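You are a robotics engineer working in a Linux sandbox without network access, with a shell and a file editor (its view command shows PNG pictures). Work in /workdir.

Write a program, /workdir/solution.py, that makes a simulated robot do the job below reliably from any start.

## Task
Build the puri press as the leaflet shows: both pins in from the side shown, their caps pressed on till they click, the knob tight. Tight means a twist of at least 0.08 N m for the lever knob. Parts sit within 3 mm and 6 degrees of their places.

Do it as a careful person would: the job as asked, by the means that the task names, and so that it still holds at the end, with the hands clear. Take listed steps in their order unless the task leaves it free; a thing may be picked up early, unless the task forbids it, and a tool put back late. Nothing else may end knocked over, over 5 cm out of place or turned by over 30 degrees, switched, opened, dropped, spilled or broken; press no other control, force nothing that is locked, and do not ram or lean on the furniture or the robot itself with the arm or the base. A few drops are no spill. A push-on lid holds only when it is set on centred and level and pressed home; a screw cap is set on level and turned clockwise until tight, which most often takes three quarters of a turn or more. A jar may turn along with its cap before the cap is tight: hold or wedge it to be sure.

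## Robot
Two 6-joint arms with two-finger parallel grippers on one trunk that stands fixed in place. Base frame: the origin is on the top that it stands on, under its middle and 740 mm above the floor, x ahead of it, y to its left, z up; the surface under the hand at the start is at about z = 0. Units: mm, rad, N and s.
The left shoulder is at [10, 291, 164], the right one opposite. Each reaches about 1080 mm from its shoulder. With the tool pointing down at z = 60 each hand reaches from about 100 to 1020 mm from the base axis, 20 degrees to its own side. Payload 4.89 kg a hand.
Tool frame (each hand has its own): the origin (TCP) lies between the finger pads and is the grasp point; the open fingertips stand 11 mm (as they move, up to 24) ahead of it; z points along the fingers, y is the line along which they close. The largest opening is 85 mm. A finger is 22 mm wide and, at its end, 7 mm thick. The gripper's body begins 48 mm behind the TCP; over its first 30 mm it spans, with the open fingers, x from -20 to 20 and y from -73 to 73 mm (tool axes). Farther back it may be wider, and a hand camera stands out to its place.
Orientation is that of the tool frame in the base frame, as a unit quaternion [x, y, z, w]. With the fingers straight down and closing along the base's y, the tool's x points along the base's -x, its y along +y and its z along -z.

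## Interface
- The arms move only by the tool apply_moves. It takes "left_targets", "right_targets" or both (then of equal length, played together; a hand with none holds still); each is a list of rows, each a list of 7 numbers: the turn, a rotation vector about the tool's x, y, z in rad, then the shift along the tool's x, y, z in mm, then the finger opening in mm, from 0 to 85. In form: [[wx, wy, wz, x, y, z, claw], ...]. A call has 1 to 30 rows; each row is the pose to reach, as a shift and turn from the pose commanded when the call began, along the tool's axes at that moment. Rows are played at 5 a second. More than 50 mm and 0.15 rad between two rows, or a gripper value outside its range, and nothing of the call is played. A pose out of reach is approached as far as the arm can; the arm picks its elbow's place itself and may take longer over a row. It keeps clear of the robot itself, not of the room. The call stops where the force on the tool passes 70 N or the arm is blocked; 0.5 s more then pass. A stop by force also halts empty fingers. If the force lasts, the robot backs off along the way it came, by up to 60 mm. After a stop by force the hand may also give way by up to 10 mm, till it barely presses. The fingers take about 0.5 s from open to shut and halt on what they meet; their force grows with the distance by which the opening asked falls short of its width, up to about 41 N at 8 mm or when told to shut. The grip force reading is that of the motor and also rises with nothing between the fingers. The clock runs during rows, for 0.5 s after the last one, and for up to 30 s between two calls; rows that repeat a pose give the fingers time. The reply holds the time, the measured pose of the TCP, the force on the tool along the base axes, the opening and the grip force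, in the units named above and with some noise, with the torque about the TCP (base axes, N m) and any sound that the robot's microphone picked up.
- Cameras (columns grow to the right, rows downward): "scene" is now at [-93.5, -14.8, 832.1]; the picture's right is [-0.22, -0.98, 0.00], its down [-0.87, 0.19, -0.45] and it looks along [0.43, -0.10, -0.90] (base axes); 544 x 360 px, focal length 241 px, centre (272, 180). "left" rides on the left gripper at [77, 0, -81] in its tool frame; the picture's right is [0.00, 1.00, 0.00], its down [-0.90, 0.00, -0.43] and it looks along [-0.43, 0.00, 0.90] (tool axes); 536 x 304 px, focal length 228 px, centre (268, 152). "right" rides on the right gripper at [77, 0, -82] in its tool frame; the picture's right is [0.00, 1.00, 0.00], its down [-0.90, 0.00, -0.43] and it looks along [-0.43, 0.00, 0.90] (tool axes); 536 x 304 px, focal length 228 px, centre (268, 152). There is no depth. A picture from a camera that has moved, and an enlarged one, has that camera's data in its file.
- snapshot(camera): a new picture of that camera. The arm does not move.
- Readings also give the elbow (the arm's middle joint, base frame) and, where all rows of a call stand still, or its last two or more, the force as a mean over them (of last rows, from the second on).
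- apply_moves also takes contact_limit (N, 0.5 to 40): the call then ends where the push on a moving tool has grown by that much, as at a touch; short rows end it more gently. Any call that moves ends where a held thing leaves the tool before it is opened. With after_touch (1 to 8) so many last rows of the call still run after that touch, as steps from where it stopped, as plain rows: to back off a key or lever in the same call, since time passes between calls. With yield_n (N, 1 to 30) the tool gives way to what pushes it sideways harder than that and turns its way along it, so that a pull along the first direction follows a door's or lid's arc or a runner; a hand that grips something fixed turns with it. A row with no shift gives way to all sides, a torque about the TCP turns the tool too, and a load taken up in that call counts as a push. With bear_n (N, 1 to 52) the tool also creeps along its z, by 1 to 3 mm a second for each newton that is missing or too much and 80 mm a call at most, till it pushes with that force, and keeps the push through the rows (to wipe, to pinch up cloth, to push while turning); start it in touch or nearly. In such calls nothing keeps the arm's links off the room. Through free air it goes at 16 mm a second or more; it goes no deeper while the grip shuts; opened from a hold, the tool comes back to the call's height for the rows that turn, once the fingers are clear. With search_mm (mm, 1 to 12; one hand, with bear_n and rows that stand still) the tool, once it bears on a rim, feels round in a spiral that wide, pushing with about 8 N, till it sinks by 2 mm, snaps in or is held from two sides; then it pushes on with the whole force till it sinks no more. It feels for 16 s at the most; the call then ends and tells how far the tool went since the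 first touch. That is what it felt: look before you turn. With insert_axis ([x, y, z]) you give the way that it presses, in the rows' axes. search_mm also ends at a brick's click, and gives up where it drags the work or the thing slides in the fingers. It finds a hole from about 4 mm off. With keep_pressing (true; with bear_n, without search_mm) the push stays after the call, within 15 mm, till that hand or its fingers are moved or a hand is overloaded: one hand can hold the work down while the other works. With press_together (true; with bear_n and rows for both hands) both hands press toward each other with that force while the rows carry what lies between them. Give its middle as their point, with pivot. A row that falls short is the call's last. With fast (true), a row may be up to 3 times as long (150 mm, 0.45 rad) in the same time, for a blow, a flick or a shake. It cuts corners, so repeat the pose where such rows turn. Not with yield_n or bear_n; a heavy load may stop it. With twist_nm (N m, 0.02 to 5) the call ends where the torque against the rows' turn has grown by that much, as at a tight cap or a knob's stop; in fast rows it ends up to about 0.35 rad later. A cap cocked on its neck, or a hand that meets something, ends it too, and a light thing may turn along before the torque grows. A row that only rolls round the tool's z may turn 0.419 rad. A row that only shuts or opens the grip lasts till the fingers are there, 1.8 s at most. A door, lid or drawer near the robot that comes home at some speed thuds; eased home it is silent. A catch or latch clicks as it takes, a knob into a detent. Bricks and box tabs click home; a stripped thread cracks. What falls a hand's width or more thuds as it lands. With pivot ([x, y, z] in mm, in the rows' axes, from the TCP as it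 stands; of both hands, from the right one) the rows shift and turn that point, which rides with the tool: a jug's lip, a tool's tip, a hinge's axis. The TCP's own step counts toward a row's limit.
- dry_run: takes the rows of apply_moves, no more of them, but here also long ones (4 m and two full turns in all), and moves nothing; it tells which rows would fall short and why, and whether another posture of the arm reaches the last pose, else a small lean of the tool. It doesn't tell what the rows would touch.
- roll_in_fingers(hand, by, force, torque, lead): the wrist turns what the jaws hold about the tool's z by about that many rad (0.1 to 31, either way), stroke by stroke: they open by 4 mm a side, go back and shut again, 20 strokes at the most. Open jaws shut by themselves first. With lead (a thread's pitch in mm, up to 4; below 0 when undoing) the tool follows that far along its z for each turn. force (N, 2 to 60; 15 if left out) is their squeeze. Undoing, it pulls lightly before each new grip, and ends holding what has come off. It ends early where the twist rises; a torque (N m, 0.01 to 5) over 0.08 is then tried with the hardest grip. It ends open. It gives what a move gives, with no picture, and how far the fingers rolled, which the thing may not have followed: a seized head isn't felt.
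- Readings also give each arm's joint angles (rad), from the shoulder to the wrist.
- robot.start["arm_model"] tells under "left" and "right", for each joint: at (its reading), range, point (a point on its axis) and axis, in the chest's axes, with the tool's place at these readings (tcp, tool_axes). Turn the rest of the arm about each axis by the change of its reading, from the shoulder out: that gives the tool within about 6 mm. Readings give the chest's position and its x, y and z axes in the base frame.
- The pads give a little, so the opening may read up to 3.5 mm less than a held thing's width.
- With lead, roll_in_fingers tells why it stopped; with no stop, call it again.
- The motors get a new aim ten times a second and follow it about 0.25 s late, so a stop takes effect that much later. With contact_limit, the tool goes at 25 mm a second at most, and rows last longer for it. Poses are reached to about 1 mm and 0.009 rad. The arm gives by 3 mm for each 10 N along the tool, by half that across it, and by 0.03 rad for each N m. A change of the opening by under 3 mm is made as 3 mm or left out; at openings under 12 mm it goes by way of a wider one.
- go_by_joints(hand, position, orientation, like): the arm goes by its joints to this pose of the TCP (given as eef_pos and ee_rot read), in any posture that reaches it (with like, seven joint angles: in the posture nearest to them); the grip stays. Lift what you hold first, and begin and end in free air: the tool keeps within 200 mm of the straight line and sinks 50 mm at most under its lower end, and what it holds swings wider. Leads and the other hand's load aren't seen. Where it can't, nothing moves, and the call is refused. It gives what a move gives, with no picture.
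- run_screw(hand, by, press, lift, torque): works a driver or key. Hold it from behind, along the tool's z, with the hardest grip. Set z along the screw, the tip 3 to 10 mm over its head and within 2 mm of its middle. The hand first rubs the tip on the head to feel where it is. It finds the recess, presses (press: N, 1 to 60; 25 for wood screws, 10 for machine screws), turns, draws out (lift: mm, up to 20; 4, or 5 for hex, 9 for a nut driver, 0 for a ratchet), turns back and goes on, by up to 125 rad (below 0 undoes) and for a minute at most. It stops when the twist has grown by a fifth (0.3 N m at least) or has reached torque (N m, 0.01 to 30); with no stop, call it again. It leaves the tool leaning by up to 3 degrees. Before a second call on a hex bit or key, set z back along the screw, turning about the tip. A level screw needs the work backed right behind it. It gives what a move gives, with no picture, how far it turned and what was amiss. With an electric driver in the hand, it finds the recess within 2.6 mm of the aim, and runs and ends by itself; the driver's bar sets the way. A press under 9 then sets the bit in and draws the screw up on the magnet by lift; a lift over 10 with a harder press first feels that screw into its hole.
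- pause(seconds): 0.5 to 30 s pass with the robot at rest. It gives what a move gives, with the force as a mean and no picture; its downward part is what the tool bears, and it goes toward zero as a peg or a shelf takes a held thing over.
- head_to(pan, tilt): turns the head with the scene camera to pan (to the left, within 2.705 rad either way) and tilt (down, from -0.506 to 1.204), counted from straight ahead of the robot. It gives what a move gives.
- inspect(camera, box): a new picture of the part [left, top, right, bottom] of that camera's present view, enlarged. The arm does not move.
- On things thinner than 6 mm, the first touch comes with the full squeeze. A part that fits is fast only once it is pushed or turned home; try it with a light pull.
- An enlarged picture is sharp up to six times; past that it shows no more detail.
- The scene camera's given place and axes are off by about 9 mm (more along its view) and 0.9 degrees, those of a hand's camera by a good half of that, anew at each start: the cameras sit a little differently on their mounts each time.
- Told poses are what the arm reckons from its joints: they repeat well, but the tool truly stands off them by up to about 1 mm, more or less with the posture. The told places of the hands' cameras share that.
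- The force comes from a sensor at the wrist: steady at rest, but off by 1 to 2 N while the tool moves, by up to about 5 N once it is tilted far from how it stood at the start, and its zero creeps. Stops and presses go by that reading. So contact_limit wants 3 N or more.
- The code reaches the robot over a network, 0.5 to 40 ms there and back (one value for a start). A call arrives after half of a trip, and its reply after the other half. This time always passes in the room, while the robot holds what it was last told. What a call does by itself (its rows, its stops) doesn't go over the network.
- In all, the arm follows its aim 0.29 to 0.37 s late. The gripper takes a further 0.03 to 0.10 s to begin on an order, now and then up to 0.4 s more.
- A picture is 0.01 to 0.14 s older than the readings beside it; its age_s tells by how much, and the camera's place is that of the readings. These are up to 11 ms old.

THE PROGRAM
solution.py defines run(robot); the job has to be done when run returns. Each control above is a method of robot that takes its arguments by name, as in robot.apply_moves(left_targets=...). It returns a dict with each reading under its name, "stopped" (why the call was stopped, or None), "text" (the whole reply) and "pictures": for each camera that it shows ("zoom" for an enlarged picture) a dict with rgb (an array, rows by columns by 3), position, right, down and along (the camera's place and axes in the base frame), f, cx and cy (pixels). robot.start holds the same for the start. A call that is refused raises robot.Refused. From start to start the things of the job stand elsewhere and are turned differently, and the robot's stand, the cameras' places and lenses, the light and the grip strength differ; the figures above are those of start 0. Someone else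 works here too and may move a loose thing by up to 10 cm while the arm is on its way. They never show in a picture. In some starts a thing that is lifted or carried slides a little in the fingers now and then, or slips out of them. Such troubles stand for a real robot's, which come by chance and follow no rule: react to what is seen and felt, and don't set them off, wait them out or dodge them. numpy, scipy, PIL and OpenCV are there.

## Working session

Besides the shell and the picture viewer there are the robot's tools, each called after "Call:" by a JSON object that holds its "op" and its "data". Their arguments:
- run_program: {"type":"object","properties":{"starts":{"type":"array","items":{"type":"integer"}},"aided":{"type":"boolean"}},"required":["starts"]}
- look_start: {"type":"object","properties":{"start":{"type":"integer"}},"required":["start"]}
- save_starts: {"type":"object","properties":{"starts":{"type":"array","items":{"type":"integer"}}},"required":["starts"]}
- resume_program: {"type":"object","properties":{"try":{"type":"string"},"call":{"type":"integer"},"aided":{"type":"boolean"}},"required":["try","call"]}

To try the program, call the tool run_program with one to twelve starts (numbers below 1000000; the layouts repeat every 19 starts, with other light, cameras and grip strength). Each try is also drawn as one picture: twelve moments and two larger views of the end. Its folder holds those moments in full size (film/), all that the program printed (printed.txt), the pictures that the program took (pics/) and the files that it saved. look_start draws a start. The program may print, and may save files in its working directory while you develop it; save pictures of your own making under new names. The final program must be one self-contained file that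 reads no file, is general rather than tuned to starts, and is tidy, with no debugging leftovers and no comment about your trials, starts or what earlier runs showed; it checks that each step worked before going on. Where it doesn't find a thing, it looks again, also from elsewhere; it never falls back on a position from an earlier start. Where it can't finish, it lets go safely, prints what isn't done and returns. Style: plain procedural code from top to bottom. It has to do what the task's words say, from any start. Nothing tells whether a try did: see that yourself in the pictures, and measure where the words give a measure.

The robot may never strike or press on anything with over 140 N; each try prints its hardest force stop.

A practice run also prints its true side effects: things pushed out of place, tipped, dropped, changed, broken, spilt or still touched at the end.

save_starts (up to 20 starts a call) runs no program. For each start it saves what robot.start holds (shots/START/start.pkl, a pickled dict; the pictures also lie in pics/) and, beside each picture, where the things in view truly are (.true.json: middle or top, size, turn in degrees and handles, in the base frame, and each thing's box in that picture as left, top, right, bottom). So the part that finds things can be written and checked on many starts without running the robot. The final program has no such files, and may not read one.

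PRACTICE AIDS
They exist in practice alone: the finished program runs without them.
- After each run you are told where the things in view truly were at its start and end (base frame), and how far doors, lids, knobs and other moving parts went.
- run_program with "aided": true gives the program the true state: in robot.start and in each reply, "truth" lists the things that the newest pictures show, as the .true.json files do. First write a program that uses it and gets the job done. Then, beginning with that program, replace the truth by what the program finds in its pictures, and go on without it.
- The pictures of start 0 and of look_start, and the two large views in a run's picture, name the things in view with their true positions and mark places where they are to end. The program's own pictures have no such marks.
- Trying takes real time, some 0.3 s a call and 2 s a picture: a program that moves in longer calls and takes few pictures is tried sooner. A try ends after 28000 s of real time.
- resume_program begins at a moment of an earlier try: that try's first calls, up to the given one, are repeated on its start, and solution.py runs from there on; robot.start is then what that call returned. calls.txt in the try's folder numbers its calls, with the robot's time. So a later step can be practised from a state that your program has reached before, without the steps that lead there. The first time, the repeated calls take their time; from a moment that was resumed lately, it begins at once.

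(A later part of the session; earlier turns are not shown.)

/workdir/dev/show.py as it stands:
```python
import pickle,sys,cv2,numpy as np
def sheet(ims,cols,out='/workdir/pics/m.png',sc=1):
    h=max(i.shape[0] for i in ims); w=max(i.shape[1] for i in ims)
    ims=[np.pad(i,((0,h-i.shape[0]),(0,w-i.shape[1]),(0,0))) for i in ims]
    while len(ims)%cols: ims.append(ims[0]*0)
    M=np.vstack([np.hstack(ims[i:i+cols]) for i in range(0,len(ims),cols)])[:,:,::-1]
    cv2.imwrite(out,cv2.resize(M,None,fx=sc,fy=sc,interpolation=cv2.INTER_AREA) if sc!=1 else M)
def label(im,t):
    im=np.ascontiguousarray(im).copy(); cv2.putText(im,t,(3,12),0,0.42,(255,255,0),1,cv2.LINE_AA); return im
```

```bash
cd /workdir; cat dev/lg.sh; cat dev/stack.py; cat dev/off.py; for r in 014_start27 014_start35; do echo == $r; dev/lg.sh $r 200 | head -70; done; ls runs/014_start30 runs/014_start30/pics
```

```text
#!/bin/bash
# lg.sh run pattern-to-drop
grep -v -e '<lookout' -e 'the force on the tool' /workdir/runs/$1/log.txt | sed -e 's/  */ /g' -e 's/\[ /[/g' | cut -c1-${2:-200}
import sys,cv2,numpy as np,glob
d=glob.glob('/workdir/runs/'+sys.argv[1])[0]; cols=int(sys.argv[2]); ims=[cv2.imread(f'{d}/d{int(n):03d}.jpg') for n in sys.argv[3:]]
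w=max(i.shape[1] for i in ims); ims=[np.pad(i,((0,0),(0,w-i.shape[1]),(0,0))) for i in ims]
while len(ims)%cols: ims.append(ims[0]*0)
cv2.imwrite('/workdir/pics/m.png',np.vstack([np.hstack(ims[i:i+cols]) for i in range(0,len(ims),cols)]))
import sys,time,pickle,glob; sys.path.insert(0,'/workdir/dev')
from show import sheet,label
exec(open('/workdir/src/a_geo.py').read()+open('/workdir/src/b_fit.py').read())
np.set_printoptions(precision=2,suppress=True,linewidth=160)
def load(f):
    D=pickle.load(open(f,'rb')); V=[]
    where.clear()
    for c in('left','right','scene'): mount[c]=np.zeros(6)
    for v in D['views']:
        w=make_view(v['camera'],v['pic'],[(gripper(v['opening'][h]),v['tools'][h]) for h in SIDE]); w['tag']=v['tag']; w['raw']=v['pic']['rgb']; V.append(w)
    return V,D['truth']
def draw(view,poses,txt='',hand=False,sc=1):
    im=cv2.resize(view['raw'],None,fx=sc,fy=sc,interpolation=cv2.INTER_CUBIC)
    for n,T in poses.items():
        P,uv,ac,rim=traced(view,n,T); fr=unhidden(view,n,at(T,P))
        for p,k in zip(uv[fr],rim[fr]): cv2.circle(im,(int(p[0]*sc*16-8),int(p[1]*sc*16-8)),10,(0,255,0) if k else (255,0,255),-1,cv2.LINE_AA,4)
    if hand:
        for sh,T in view['hands']:
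            P=outline(sh,at(inv(T),eye_of(view)[:3,3]))[0]
            for p in pixels(view,at(T,P)):
                if abs(p).max()<2000: cv2.circle(im,(int(p[0]*sc*16-8),int(p[1]*sc*16-8)),14,(255,128,0),-1,cv2.LINE_AA,4)
    return label(im,txt)
def ps(n,T):
    return f"{middle(n,T).round(1)} z{T[:3,2].round(2)} yaw{np.degrees(np.arctan2(T[1,0],T[0,0])):.1f}"
== 014_start27
 8.1 10 calibrate 0
 47.1 76 <calibrate [332.3 -0.8 32.1] z[0. 0. 1.] yaw-0.0 L[-4.49 -2.37 -10.35 -1.14 -0.52 -0.78] R[-5.47 2.87 -4.75 -0.25 0.09 -0.61] sh [0.79 0.73 0.75 0.74 0.73 0.73 0.69]
 47.1 76 overview ()
 65.0 181 <take_stock d000
 leaflet [511.8 -6.3 0.3] z[-0. 0. 1.] yaw0.3 0.63
 base [332.3 -0.8 32.1] z[0. 0. 1.] yaw-0.0 0.67
 plate [379.2 187.5 17. ] z[-0.01 0.01 1. ] yaw106.6 0.73
 far pin [237.4 141.8 25.7] z[-0. 1. 0.01] yaw90.2 0.66
 far cap [537. -269.4 27.7] z[0.18 -0.1 0.98] yaw24.9 0.79
 lever [362.9 -162.5 26.8] z[0.01 0. 1. ] yaw-14.6 0.66
 near pin [237.9 246.8 24.5] z[-0. 1. 0.01] yaw90.4 0.63
 near cap [309.5 -233.7 30.7] z[-1. 0.04 -0.09] yaw-3.1 0.61
 knob [538.9 -270.4 13.8] z[0.05 -0.01 -1. ] yaw4.7 0.79
 65.0 181 build PLATE
 103.4 215 <identify plate True [378.6 186.2 19.1] z[-0. 0. 1.] yaw106.6 sh [0.71 0.71] d001
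 103.4 217 <plan_pick left [374. 201. 44.] z[0. -0. -1.] x[-0.29 0.96 -0. ] rest None dry 33
 108.2 223 <identify plate True [378.7 186.1 19.3] z[-0. 0.01 1. ] yaw106.6 sh [0.69 0.76 0.68] d002
 113.4 229 <feel left short 0.2 F[0.2 -0.6 0.2]
 116.7 235 <pick_up opening 17.9 grip 27.0
 116.7 235 line_up plate
 118.4 240 !! take_note the plate slipped out of the fingers
 118.4 240 !! line_up the plate slipped out of the fingers
 131.5 260 <identify plate True [380.3 185.2 17.5] z[-0.01 -0. 1. ] yaw105.3 sh [0.69 0.71] d003
 131.5 263 <plan_pick left [376. 200. 42.] z[0.01 0. -1. ] x[-0.26 0.96 0. ] rest None dry 42
 137.9 270 <identify plate True [380.2 185. 18.4] z[-0.01 0.01 1. ] yaw105.2 sh [0.69 0.81 0.58] d004
 143.0 275 <feel left short 0.2 F[-0.4 -0.3 -0.3]
 146.3 281 <pick_up opening 17.9 grip 26.5
 146.3 281 line_up plate
 153.8 298 <measure plate rel [1.73 -0.56 51.49] rot [-0. -0. -0.] base [332.57 -0.64 11.64] 0.00 sh [0.61 0.68 0.75 0.71] off 0.66 inhand [1.77 0.33 -0.5 ] 0.003 d005
 156.3 304 <measure plate rel [-0.53 -0.53 25.72] rot [-0. -0. -0.] base [332.37 -1.17 12.51] -0.06 sh [0.58 0.63 0.76 0.77] off 0.16 inhand [1.47 0.75 -0.29] 0.010 d006
 160.3 311 <settle left [-0.6 -0.25 -0.05] 0.011
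 165.2 320 <feel left short 2.6 F[0.3 -0.3 -4. ]
 165.2 320 <lower left height -0.5 F[0.3 -0.3 -4. ]
 168.3 323 check plate
 168.3 327 <measure plate rel [-0.44 -0.72 -0.24] rot [0.01 -0.01 -0.01] base [332.47 -1.11 12.42] -0.11 sh [0.7 0.59 0.82 0.67] off 0.15 d007
 168.3 327 build FAR PIN
 184.8 366 <identify far pin True [237. 142.1 27.1] z[0. 1. -0.] yaw-90.4 sh [0.71 0.77] d008
 184.8 367 <plan_pick left [237. 170. 46.] z[-0. -0. -1.] x[0. 1. -0.] rest None dry 87
 189.9 372 <identify far pin True [237.3 142.1 26.8] z[0. 1. -0.01] yaw-90.4 sh [0.68 0.81 0.69] d009
 194.8 378 <feel left short -0.3 F[0. -1.1 0.3]
 198.3 384 <pick_up opening 15.7 grip 27.0
 198.3 384 line_up far pin
 205.4 401 <measure far pin rel [0.49 -51.78 3.93] rot [0.02 0. 1. ] base [332.42 -1.07 12.12] 0.07 sh [0.62 0.59 0.82 0.74] off 0.21 inhand [0.4 0.67 -0.44] 0.004 d010
 208.4 409 <measure far pin rel [-0.26 0.94 59.35] rot [-0. 0.02 1. ] base [332.64 -1.52 12.8 ] 0.17 sh [0.48 0.62 0.84 0.79] off 0.60 inhand [0.13 0.73 -0.04] -0.013 d011
 212.4 415 <settle left [-0.62 -0.46 0.46] 0.008
 219.2 428 <feel left short 0.8 F[0.2 -0.6 0.6]
 222.3 432 check far pin
 222.3 435 <measure far pin rel [-0.03 1.03 5.53] rot [-0.01 0.02 1. ] base [332.75 -1.41 12.89] 0.05 sh [0.73 0.65 0.73 0.78] off 0.60 d012
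 222.3 435 build FAR CAP
 237.5 458 <identify far cap True [535.7 -269.3 30.3] z[0.17 0.11 0.98] yaw108.6 sh [0.25 0.29] d013
 245.4 468 !! plan_pick no hand can get at the far cap
 254.3 485 <identify far cap True [536.2 -268. 30.1] z[0.07 -0.23 0.97] yaw10.7 sh [0.28 0.32] d014
 262.1 495 !! plan_pick no hand can get at the far cap
 271.0 512 <identify far cap True [536.2 -269.3 29.7] z[0.17 0.12 0.98] yaw120.1 sh [0.27 0.34] d015
 278.7 521 !! plan_pick no hand can get at the far cap
 287.6 537 <identify far cap True [536.2 -268.2 29.7] z[0.11 -0.19 0.98] yaw16.2 sh [0.3 0.25] d016
 295.4 546 !! plan_pick no hand can get at the far cap
 304.2 562 <identify far cap True [536.1 -268. 30.4] z[0.04 -0.24 0.97] yaw4.1 sh [0.28 0.31] d017
 312.0 571 !! plan_pick no hand can get at the far cap
 320.8 588 <identify far cap True [536.2 -267.9 30.5] z[0.05 -0.24 0.97] yaw3.5 sh [0.27 0.31] d018
 328.6 598 !! plan_pick no hand can get at the far cap
 328.6 598 !! build the far cap can't be put on
 328.6 598 end
== 014_start35
 9.3 10 calibrate 0
 48.7 77 <calibrate [332.3 -50.5 32.4] z[-0. -0. 1.] yaw-0.1 L[5.42 0.81 -12.16 -0.21 0.35 0.47] R[3.31 8.32 3.4 0.2 0.47 -0.03] sh [0.76 0.73 0.72 0.76 0.68 0.66 0.64]
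 48.7 77 overview ()
 67.0 177 <take_stock d000
 leaflet [503.7 -17.7 0.7] z[0. 0. 1.] yaw1.4 0.36
 base [332.3 -50.5 32.4] z[-0. -0. 1.] yaw-0.1 0.63
 plate [356.5 145. 18. ] z[0.01 -0.01 1. ] yaw0.2 0.65
 far pin [236.9 196.2 26.1] z[0.01 1. 0.01] yaw89.6 0.63
 far cap [309.8 -283.5 28.2] z[0.04 1. 0.01] yaw87.8 0.74
 lever [314.1 -198.1 27.7] z[-0.01 -0.01 1. ] yaw179.2 0.69
 near pin [237.5 92. 26.4] z[-0. 1. 0.] yaw90.5 0.64
 near cap [250.1 -283.4 28.2] z[0.01 1. 0.01] yaw90.2 0.65
 knob [467.8 -315.3 31.3] z[-0.03 0.03 1. ] yaw-178.4 0.84
 67.0 177 build PLATE
 105.5 216 <identify plate True [355.6 144. 19.6] z[-0. -0. 1.] yaw-0.0 sh [0.74 0.73] d001
 105.5 217 <plan_pick left [371. 144. 44.] z[0. 0. -1.] x[1. -0. 0.] rest None dry 34
 113.0 226 <identify plate True [355.4 143.9 19.8] z[0. -0. 1.] yaw0.0 sh [0.76 0.74 0.7 ] d002
 118.3 231 <feel left short -0.1 F[0.7 0.1 0.2]
 121.7 239 <pick_up opening 18.0 grip 36.6
 121.7 239 line_up plate
 129.1 256 <measure plate rel [-0.4 -0. 49.73] rot [-0. 0. 0.] base [332.41 -50.91 12.28] -0.14 sh [0.55 0.65 0.55 0.68] off 0.57 inhand [-0.83 0.09 -0.32] -0.007 d003
 131.7 263 <measure plate rel [-0.08 -0.61 26.37] rot [-0. 0. -0.01] base [332.61 -50.78 13.02] -0.10 sh [0.55 0.6 0.72 0.74] off 0.35 inhand [-0.41 0.57 -1.1 ] -0.006 d004
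 135.9 270 <settle left [0.09 0.1 -0.17] 0.009
 140.7 278 <feel left short 2.8 F[-0.2 -0.4 -4.5]
 140.7 278 <lower left height -0.2 F[-0.2 -0.4 -4.5]
 147.3 286 check plate
 147.3 289 <measure plate rel [-0.45 -0.43 -0.47] rot [0. -0. 0.] base [332.54 -50.79 12.84] -0.03 sh [0.66 0.62 0.78 0.76] off 0.50 d005
 147.3 289 build FAR PIN
 167.2 332 <identify far pin True [236.6 196.3 27.5] z[0. 1. -0.01] yaw-90.2 sh [0.61 0.65] d006
 167.2 334 <plan_pick left [237. 224. 46.] z[-0. -0.01 -1. ] x[0. 1. -0.01] rest None dry 81
 172.4 341 <identify far pin True [237. 196.2 27.4] z[-0. 1. -0.01] yaw-90.3 sh [0.51 0.71 0.52] d007
 177.4 346 <feel left short 0.1 F[0.1 0.1 -0.4]
 180.8 352 <pick_up opening 15.5 grip 36.6
 180.8 352 line_up far pin
 188.1 369 <measure far pin rel [1.85 -49.14 4.3 ] rot [0.01 0.01 1. ] base [332.22 -50.99 12.71] 0.03 sh [0.62 0.56 0.74 0.72] off 0.34 inhand [-0.76 0.3 0.14] -0.004 d008
 191.2 375 <measure far pin rel [0.12 0.02 59.39] rot [0. -0.01 1. ] base [332.5 -50.94 13.43] 0.06 sh [0.38 0.59 0.79 0.81] off 0.23 inhand [-0.78 0.72 -0.06] 0.006 d009
 195.3 381 <settle left [-0.16 -0.37 -0.42] 0.004
 202.1 394 <feel left short 0.0 F[-0.3 1.3 -0.9]
 205.2 400 check far pin
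 205.2 402 <measure far pin rel [0.05 0.99 5.13] rot [0.01 0.01 1. ] base [332.76 -51.09 13.24] 0.09 sh [0.75 0.69 0.71 0.73] off 0.27 d010
 205.2 402 build FAR CAP
 221.1 425 <identify far cap True [309.8 -283.2 28.5] z[-0. -1. -0.02] yaw89.3 sh [0.7 0.71] d011
 221.1 426 <plan_pick right [310. -288. 47.] z[0. 0.02 -1. ] x[-0. -1. -0.02] rest None dry 98
 226.2 434 <identify far cap True [309.8 -283.1 28.7] z[-0. -1. -0.02] yaw89.5 sh [0.69 0.73 0.71] d012
 233.7 441 <feel right short 0.2 F[-0.6 0.4 0. ]
 237.1 446 <pick_up opening 17.6 grip 37.7
 237.1 446 line_up far cap
 245.9 467 <measure far cap rel [0.38 50.42 0.08] rot [0. 0.01 1. ] base [332.72 -49.53 12.52] -0.15 sh [0.67 0.63 0.53 0.75] off 0.69 inhand [-0.88 -0.68 -0.19] 0.013 d013
 248.9 475 <measure far cap rel [0.01 0.45 16.41] rot [-0. -0. 1.] base [332.79 -49.48 12.84] -0.08 sh [0.62 0.56 0.59 0.74] off 0.58 inhand [-0.64 -0.62 0.07] 0.008 d014
 253.4 483 <settle right [0. -0.78 0.29] 0.006
 262.2 504 <feel left short 5.4 F[2.4 -1.2 -2.3]
 262.2 504 <brace left [427. 9. 55.] z[-0. -0.52 -0.85] x[0. 0.85 -0.52] dry 106
 265.9 513 <feel right short 1.5 F[-0.3 -0.9 -0.6]
 271.4 528 <take_note None ['heard: snap'] FL[0.3 15.6 -1.3] FR[-1.5 -18.4 1.7]
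 272.5 531 <squeeze True FL[0.5 8.7 -1.9] FR[-0.9 -9.4 -0.1]
 281.4 547 check far cap
 281.4 550 <measure far cap rel [0.27 0.31 1.47] rot [-0.03 -0.04 1. ] base [332.97 -50.19 13.07] -0.55 sh [0.62 0.66 0.89 0.68] off 0.49 d015
 281.4 550 build LEVER
 300.5 574 <identify lever True [314. -197.3 28.6] z[-0.01 -0.01 1. ] yaw179.1 sh [0.7 0.72] d016
 300.5 576 <plan_pick right [337. -198. 48.] z[0.01 0.01 -1. ] x[1. -0.02 0.01] rest None dry 115
 308.1 585 <identify lever True [314. -197.2 28.7] z[-0.01 -0.01 1. ] yaw179.1 sh [0.7 0.7 0.68] d017
 313.4 590 <feel right short 0.3 F[-0.7 -0.3 -0.2]
 316.8 597 <pick_up opening 15.8 grip 36.6
 316.8 597 line_up lever
 327.9 621 <measure lever rel [0.59 -1.16 50.13] rot [-0. 0.01 0.01] base [332.79 -50.48 12.85] -0.67 sh [0.72 0.56 0.81 0.7 ] off 0.32 inhand [-0.6 -0.66 -0.63] 0.002 d018
 330.5 627 <measure lever rel [-0.27 0.5 26. ] rot [-0. -0. -0.] base [332.87 -50.39 13.02] -0.55 sh [0.72 0.54 0.82 0.51] off 0.21 inhand [-0.71 -0.73 -0.61] 0.002 d019
 334.2 633 <settle right [-0.02 0.59 0.32] 0.002
 338.8 640 <feel right short 3.2 F[-0.6 -0.5 -2. ]
 338.8 640 <lower right height 0.2 F[-0.6 -0.5 -2. ]
 342.0 644 check lever
runs/014_start30:
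calls.txt
film
film.png
log.txt
pics
printed.txt
solution.py

runs/014_start30/pics:
000_left.json
000_left.png
000_right.json
000_right.png
000_scene.json
000_scene.png
009_scene.json
009_scene.png
010_zoom.json
010_zoom.png
```

```bash
cd /workdir; dev/lg.sh 014_start35 200 | sed -n 70,130p; python dev/stack.py 014_start27 1 0 13
```

```text
 342.0 644 check lever
 342.0 647 <measure lever rel [-0.68 -0.24 -0.1 ] rot [-0.01 -0. -0. ] base [332.82 -50.56 12.68] -0.61 sh [0.72 0.64 0.77 0.71] off 0.33 d020
 342.0 647 build NEAR PIN
 358.2 669 <identify near pin True [237.7 91.6 27. ] z[0.01 1. -0.01] yaw-90.8 sh [0.54 0.7 ] d021
 358.2 670 <plan_pick left [238. 120. 46.] z[-0. -0.01 -1. ] x[0.01 1. -0.01] rest None dry 127
 363.4 676 <identify near pin True [237.9 91.6 27. ] z[0.01 1. -0.01] yaw-90.8 sh [0.49 0.73 0.7 ] d022
 368.5 681 <feel left short 0.3 F[-0.6 -0.4 0.1]
 371.9 687 <pick_up opening 15.1 grip 36.8
 371.9 687 line_up near pin
 379.6 703 <measure near pin rel [-0.03 -48.5 6.33] rot [-0. -0.01 1. ] base [332.63 -51.47 13.04] -0.77 sh [0.57 0.63 0.81 0.72] off 0.44 inhand [0.21 0.26 0.3 ] 0.005 d023
 382.6 710 <measure near pin rel [0.84 0.11 58.88] rot [0. 0. 1.] base [332.72 -51.28 13.44] -0.67 sh [0.5 0.62 0.81 0.84] off 0.42 inhand [-0.01 0.35 0.29] 0.004 d024
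 384.6 712 <settle left [-0.05 -0.13 -0.31] 0.002
 391.4 723 <feel left short -0.2 F[-0.8 0.4 -0.4]
 394.6 728 check near pin
 394.6 730 <measure near pin rel [-0.13 0.84 5.13] rot [0.01 0.01 1. ] base [332.64 -51.01 13.62] -0.68 sh [0.77 0.67 0.8 0.75] off 0.39 d025
 394.6 730 build NEAR CAP
 410.0 752 <identify near cap True [249.8 -282.9 28.4] z[-0. 1. 0.] yaw89.8 sh [0.56 0.38] d026
 410.0 754 <plan_pick right [250. -278. 47.] z[-0. 0. -1.] x[-0. 1. 0.] rest None dry 140
 419.5 766 <identify near cap True [249.7 -283.1 28.4] z[-0. 1. 0.] yaw90.3 sh [0.58 0.36 0.7 ] d027
 427.3 773 <feel right short 0.3 F[-0.8 -0.3 0.1]
 430.7 778 <pick_up opening 17.6 grip 37.1
 430.7 778 line_up near cap
 443.0 803 <measure near cap rel [-0.07 50.91 1.65] rot [-0. 0.02 1. ] base [332.84 -50.13 12.87] -0.58 sh [0.71 0.6 0.5 0.73] off 0.60 inhand [0.74 -0.33 -0.77] 0.028 d028
 445.9 810 <measure near cap rel [0.65 -0.5 16.04] rot [-0. 0.03 1. ] base [332.8 -50.15 13.24] -0.59 sh [0.7 0.49 0.43 0.68] off 0.29 inhand [0.97 -0.25 -0.09] 0.048 d029
 450.4 817 <settle right [0.31 0.23 -0.17] 0.007
 459.0 835 <feel left short 5.8 F[2.4 -1.2 -2.4]
 459.0 835 <brace left [240. 10. 79.] z[-0.01 -0.52 -0.85] x[0.01 0.85 -0.52] dry 148
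 460.9 841 <feel right short 11.5 F[-0.5 -1.1 -0.2]
 463.7 848 line_up near cap
 476.5 877 <measure near cap rel [0.36 50.44 0.39] rot [-0. 0.03 1. ] base [333.27 -50.79 12.72] -0.70 sh [0.54 0.6 0.32 0.75] off 0.64 inhand [0.47 -0.54 0.43] 0.032 d030
 479.4 884 <measure near cap rel [-0.73 0.48 16.57] rot [0. 0.01 1. ] base [333.21 -50.26 12.87] -0.61 sh [0.55 0.51 0.42 0.71] off 0.58 inhand [0.93 -0.55 -0.01] 0.040 d031
 483.8 892 <settle right [0.52 0.57 -0.26] 0.006
 492.3 910 <feel left short 5.8 F[1.5 -1.1 -1.4]
 492.3 910 <brace left [240. 10. 78.] z[-0. -0.52 -0.85] x[0. 0.85 -0.52] dry 156
 494.1 916 <feel right short 10.9 F[-0.6 -0.9 -0.7]
 496.9 922 line_up near cap
 508.4 950 <measure near cap rel [0.4 51.09 0.85] rot [-0.01 0.03 1. ] base [332.68 -50.43 12.58] -0.61 sh [0.68 0.56 0.48 0.73] off 0.71 inhand [0.92 -0.03 -0.35] 0.029 d032
 511.4 958 <measure near cap rel [0.29 -0.47 16.28] rot [-0.01 0.02 1. ] base [332.5 -50.11 12.77] -0.48 sh [0.67 0.52 0.45 0.69] off 0.47 inhand [1.13 -0.24 -0.22] 0.046 d033
 515.8 965 <settle right [-0.67 0.95 0.83] 0.008
 525.3 985 <feel left short 6.0 F[2.5 -0.7 -1.8]
 525.3 985 <brace left [239. 10. 78.] z[-0.01 -0.52 -0.86] x[0.01 0.86 -0.52] dry 164
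 527.1 992 <feel right short 11.3 F[-0.5 -1.1 -0.2]
 529.9 1000 line_up near cap
 542.0 1028 <measure near cap rel [-0.18 49.61 1. ] rot [-0. 0.03 1. ] base [332.9 -50.67 13.06] -0.60 sh [0.58 0.6 0.52 0.71] off 0.26 inhand [1.12 -0.34 -0.69] 0.032 d034
 544.9 1036 <measure near cap rel [0.09 -0.05 16.07] rot [0.01 0.02 1. ] base [332.96 -50.17 13. ] -0.60 sh [0.57 0.52 0.49 0.7 ] off 0.38 inhand [1. -0.36 -0.09] 0.052 d035
 549.3 1043 <settle right [0.18 -0.37 -0.56] 0.010
 557.6 1061 <feel left short 6.0 F[2.8 -0.8 -1.9]
 557.6 1061 <brace left [240. 10. 79.] z[-0. -0.52 -0.85] x[0.01 0.85 -0.52] dry 172
 559.5 1066 <feel right short 11.2 F[-0.5 -1.1 -0.2]
 562.3 1074 line_up near cap
 574.0 1104 <measure near cap rel [0.2 51.01 0.38] rot [-0.01 0.02 1. ] base [332.99 -50.44 12.63] -0.62 sh [0.66 0.64 0.49 0.74] off 0.79 inhand [0.69 -0.43 -0.34] 0.026 d036
 576.9 1111 <measure near cap rel [0.72 -0.18 16.34] rot [-0.01 0.02 1. ] base [332.76 -50.19 13.3 ] -0.53 sh [0.66 0.5 0.4 0.67] off 0.35 inhand [0.71 -0.18 -0.6 ] 0.036 d037
 581.3 1119 <settle right [-0.28 -0.06 0.12] 0.002
 590.0 1139 <feel left short 5.6 F[1.9 -1.2 -1.7]
 590.0 1139 <brace left [240. 9. 80.] z[0. -0.52 -0.86] x[0.01 0.86 -0.52] dry 180
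 592.1 1144 <feel right short 11.0 F[-0.5 -1.2 -0.7]
 594.9 1151 line_up near cap
 607.6 1180 <measure near cap rel [0.47 51.57 0.21] rot [-0. 0.03 1. ] base [333.14 -50.76 12.43] -0.55 sh [0.55 0.59 0.42 0.75] off 0.65 inhand [0.68 -0.67 -0.24] 0.032 d038
 610.5 1188 <measure near cap rel [-0.2 -0.3 16.36] rot [0.01 0.01 1. ] base [333.12 -50.63 12.9 ] -0.48 sh [0.55 0.55 0.44 0.67] off 0.53 inhand [1.21 -0.34 -0.2 ] 0.039 d039
 614.9 1195 <settle right [-0.52 0.53 0.73] 0.006
 623.5 1214 <feel left short 6.0 F[2.1 -1.4 -2.4]
```

View /workdir/pics/m.png

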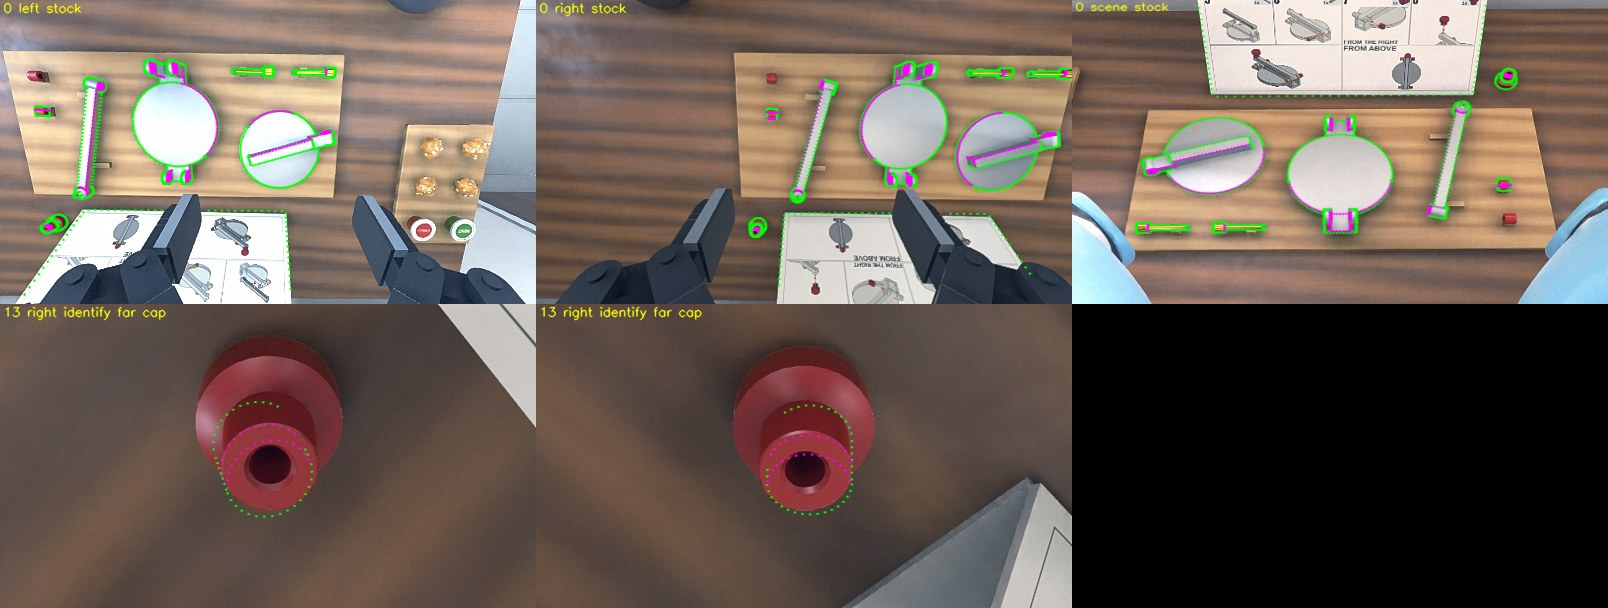

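View /workdir/runs/014_start30/pics/009_scene.png

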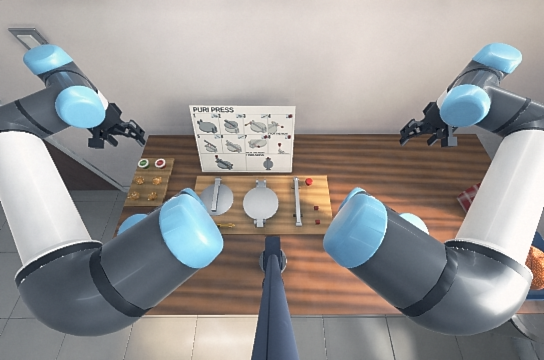

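```bash
cd /workdir; python dev/stack.py 014_start35 1 11 12 26 27; cp pics/m.png pics/m1.png; python dev/stack.py 014_start35 1 13 14 28 29; cp pics/m.png pics/m2.png; python dev/stack.py 014_start40 1 0; dev/lg.sh 014_start40 200 | head -40
```

```text
 7.9 10 calibrate 0
 47.5 75 <calibrate [231.5 50.5 31.9] z[-0. 0. 1.] yaw0.1 L[3.7 1.02 0.58 1.03 0.21 0.04] R[-0.36 -10.98 -3.56 -0.01 -0.49 -0.01] sh [0.73 0.74 0.66 0.66 0.73 0.65 0.59]
 47.5 75 overview ()
 66.3 186 <take_stock d000
 leaflet [414.5 134.1 0.7] z[0. -0. 1.] yaw0.3 0.57
 base [231.5 50.5 31.9] z[-0. 0. 1.] yaw0.1 0.61
 plate [255.3 246.7 16.4] z[0.01 -0.01 1. ] yaw0.4 0.56
 far pin [135.6 192.9 26.2] z[-0.02 1. -0.01] yaw-88.8 0.63
 far cap [208.6 -182.8 30.7] z[-1. -0. -0.09] yaw-0.2 0.64
 lever [198.6 -144.1 18.2] z[-0. 0.02 1. ] yaw2.8 0.54
 near pin [135.4 239.1 26.2] z[-0.01 -1. -0. ] yaw88.3 0.42
 near cap [148.8 -184.1 26.2] z[0.03 -0.04 1. ] yaw-10.5 0.59
 knob [347.4 -212.2 29.5] z[-0.04 0.03 1. ] yaw-9.3 0.71
 66.3 186 build PLATE
 104.7 223 <identify plate True [254.6 245.7 18.8] z[0. 0. 1.] yaw0.0 sh [0.66 0.47] d001
 104.7 225 <plan_pick left [270. 246. 44.] z[-0. -0. -1.] x[1. 0. -0.] rest None dry 32
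 112.3 235 <identify plate True [254.4 245.6 19.1] z[0. 0. 1.] yaw0.1 sh [0.72 0.53 0.6 ] d002
 117.6 241 <feel left short -0.2 F[0.5 0.4 0.6]
 121.0 248 <pick_up opening 17.9 grip 34.5
 121.0 248 line_up plate
 128.4 266 <measure plate rel [0.43 0.9 51.08] rot [-0.01 -0. 0.01] base [231.08 50.36 11.81] 0.05 sh [0.59 0.7 0.7 0.71] off 0.28 inhand [-0.56 -0.52 -0.37] -0.001 d003
 130.3 271 <measure plate rel [0.17 -0.27 25.58] rot [0. 0.01 -0. ] base [231.23 50.21 12.25] 0.02 sh [0.49 0.65 0.74 0.73] off 0.54 inhand [-0.57 -0.35 -0.59] -0.001 d004
 134.5 277 <settle left [0.06 0.46 0.29] 0.006
 139.3 285 <feel left short 2.7 F[0.1 0.5 -1.7]
 139.3 285 <lower left height -0.3 F[0.1 0.5 -1.7]
 142.4 290 check plate
 142.4 293 <measure plate rel [0.47 -0.01 -0.17] rot [0. -0. 0.] base [230.96 50.25 11.75] 0.05 sh [0.67 0.65 0.79 0.69] off 0.32 d005
 142.4 293 build FAR PIN
 161.2 335 <identify far pin True [136. 193.2 26.4] z[-0. 1. -0.01] yaw-89.7 sh [0.72 0.7 ] d006
 168.8 346 !! plan_pick no hand can get at the far pin
 177.5 358 <identify far pin True [136. 193.2 26.1] z[-0. 1. -0.01] yaw-89.8 sh [0.75 0.75] d007
 185.2 369 !! plan_pick no hand can get at the far pin
 193.8 381 <identify far pin True [136.2 193.2 26.3] z[-0. 1. -0.01] yaw-89.7 sh [0.69 0.66] d008
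 201.4 392 !! plan_pick no hand can get at the far pin
 210.1 406 <identify far pin True [136.1 193.3 26.3] z[-0. 1. -0.01] yaw-89.7 sh [0.72 0.63] d009
 217.7 416 !! plan_pick no hand can get at the far pin
 226.3 429 <identify far pin True [136.1 193.2 26.2] z[-0. 1. -0.01] yaw-89.7 sh [0.63 0.58] d010
 233.9 439 !! plan_pick no hand can get at the far pin
 242.6 452 <identify far pin True [136. 192.9 26.1] z[-0. 1. -0.01] yaw-89.7 sh [0.69 0.72] d011
 250.3 462 !! plan_pick no hand can get at the far pin
```

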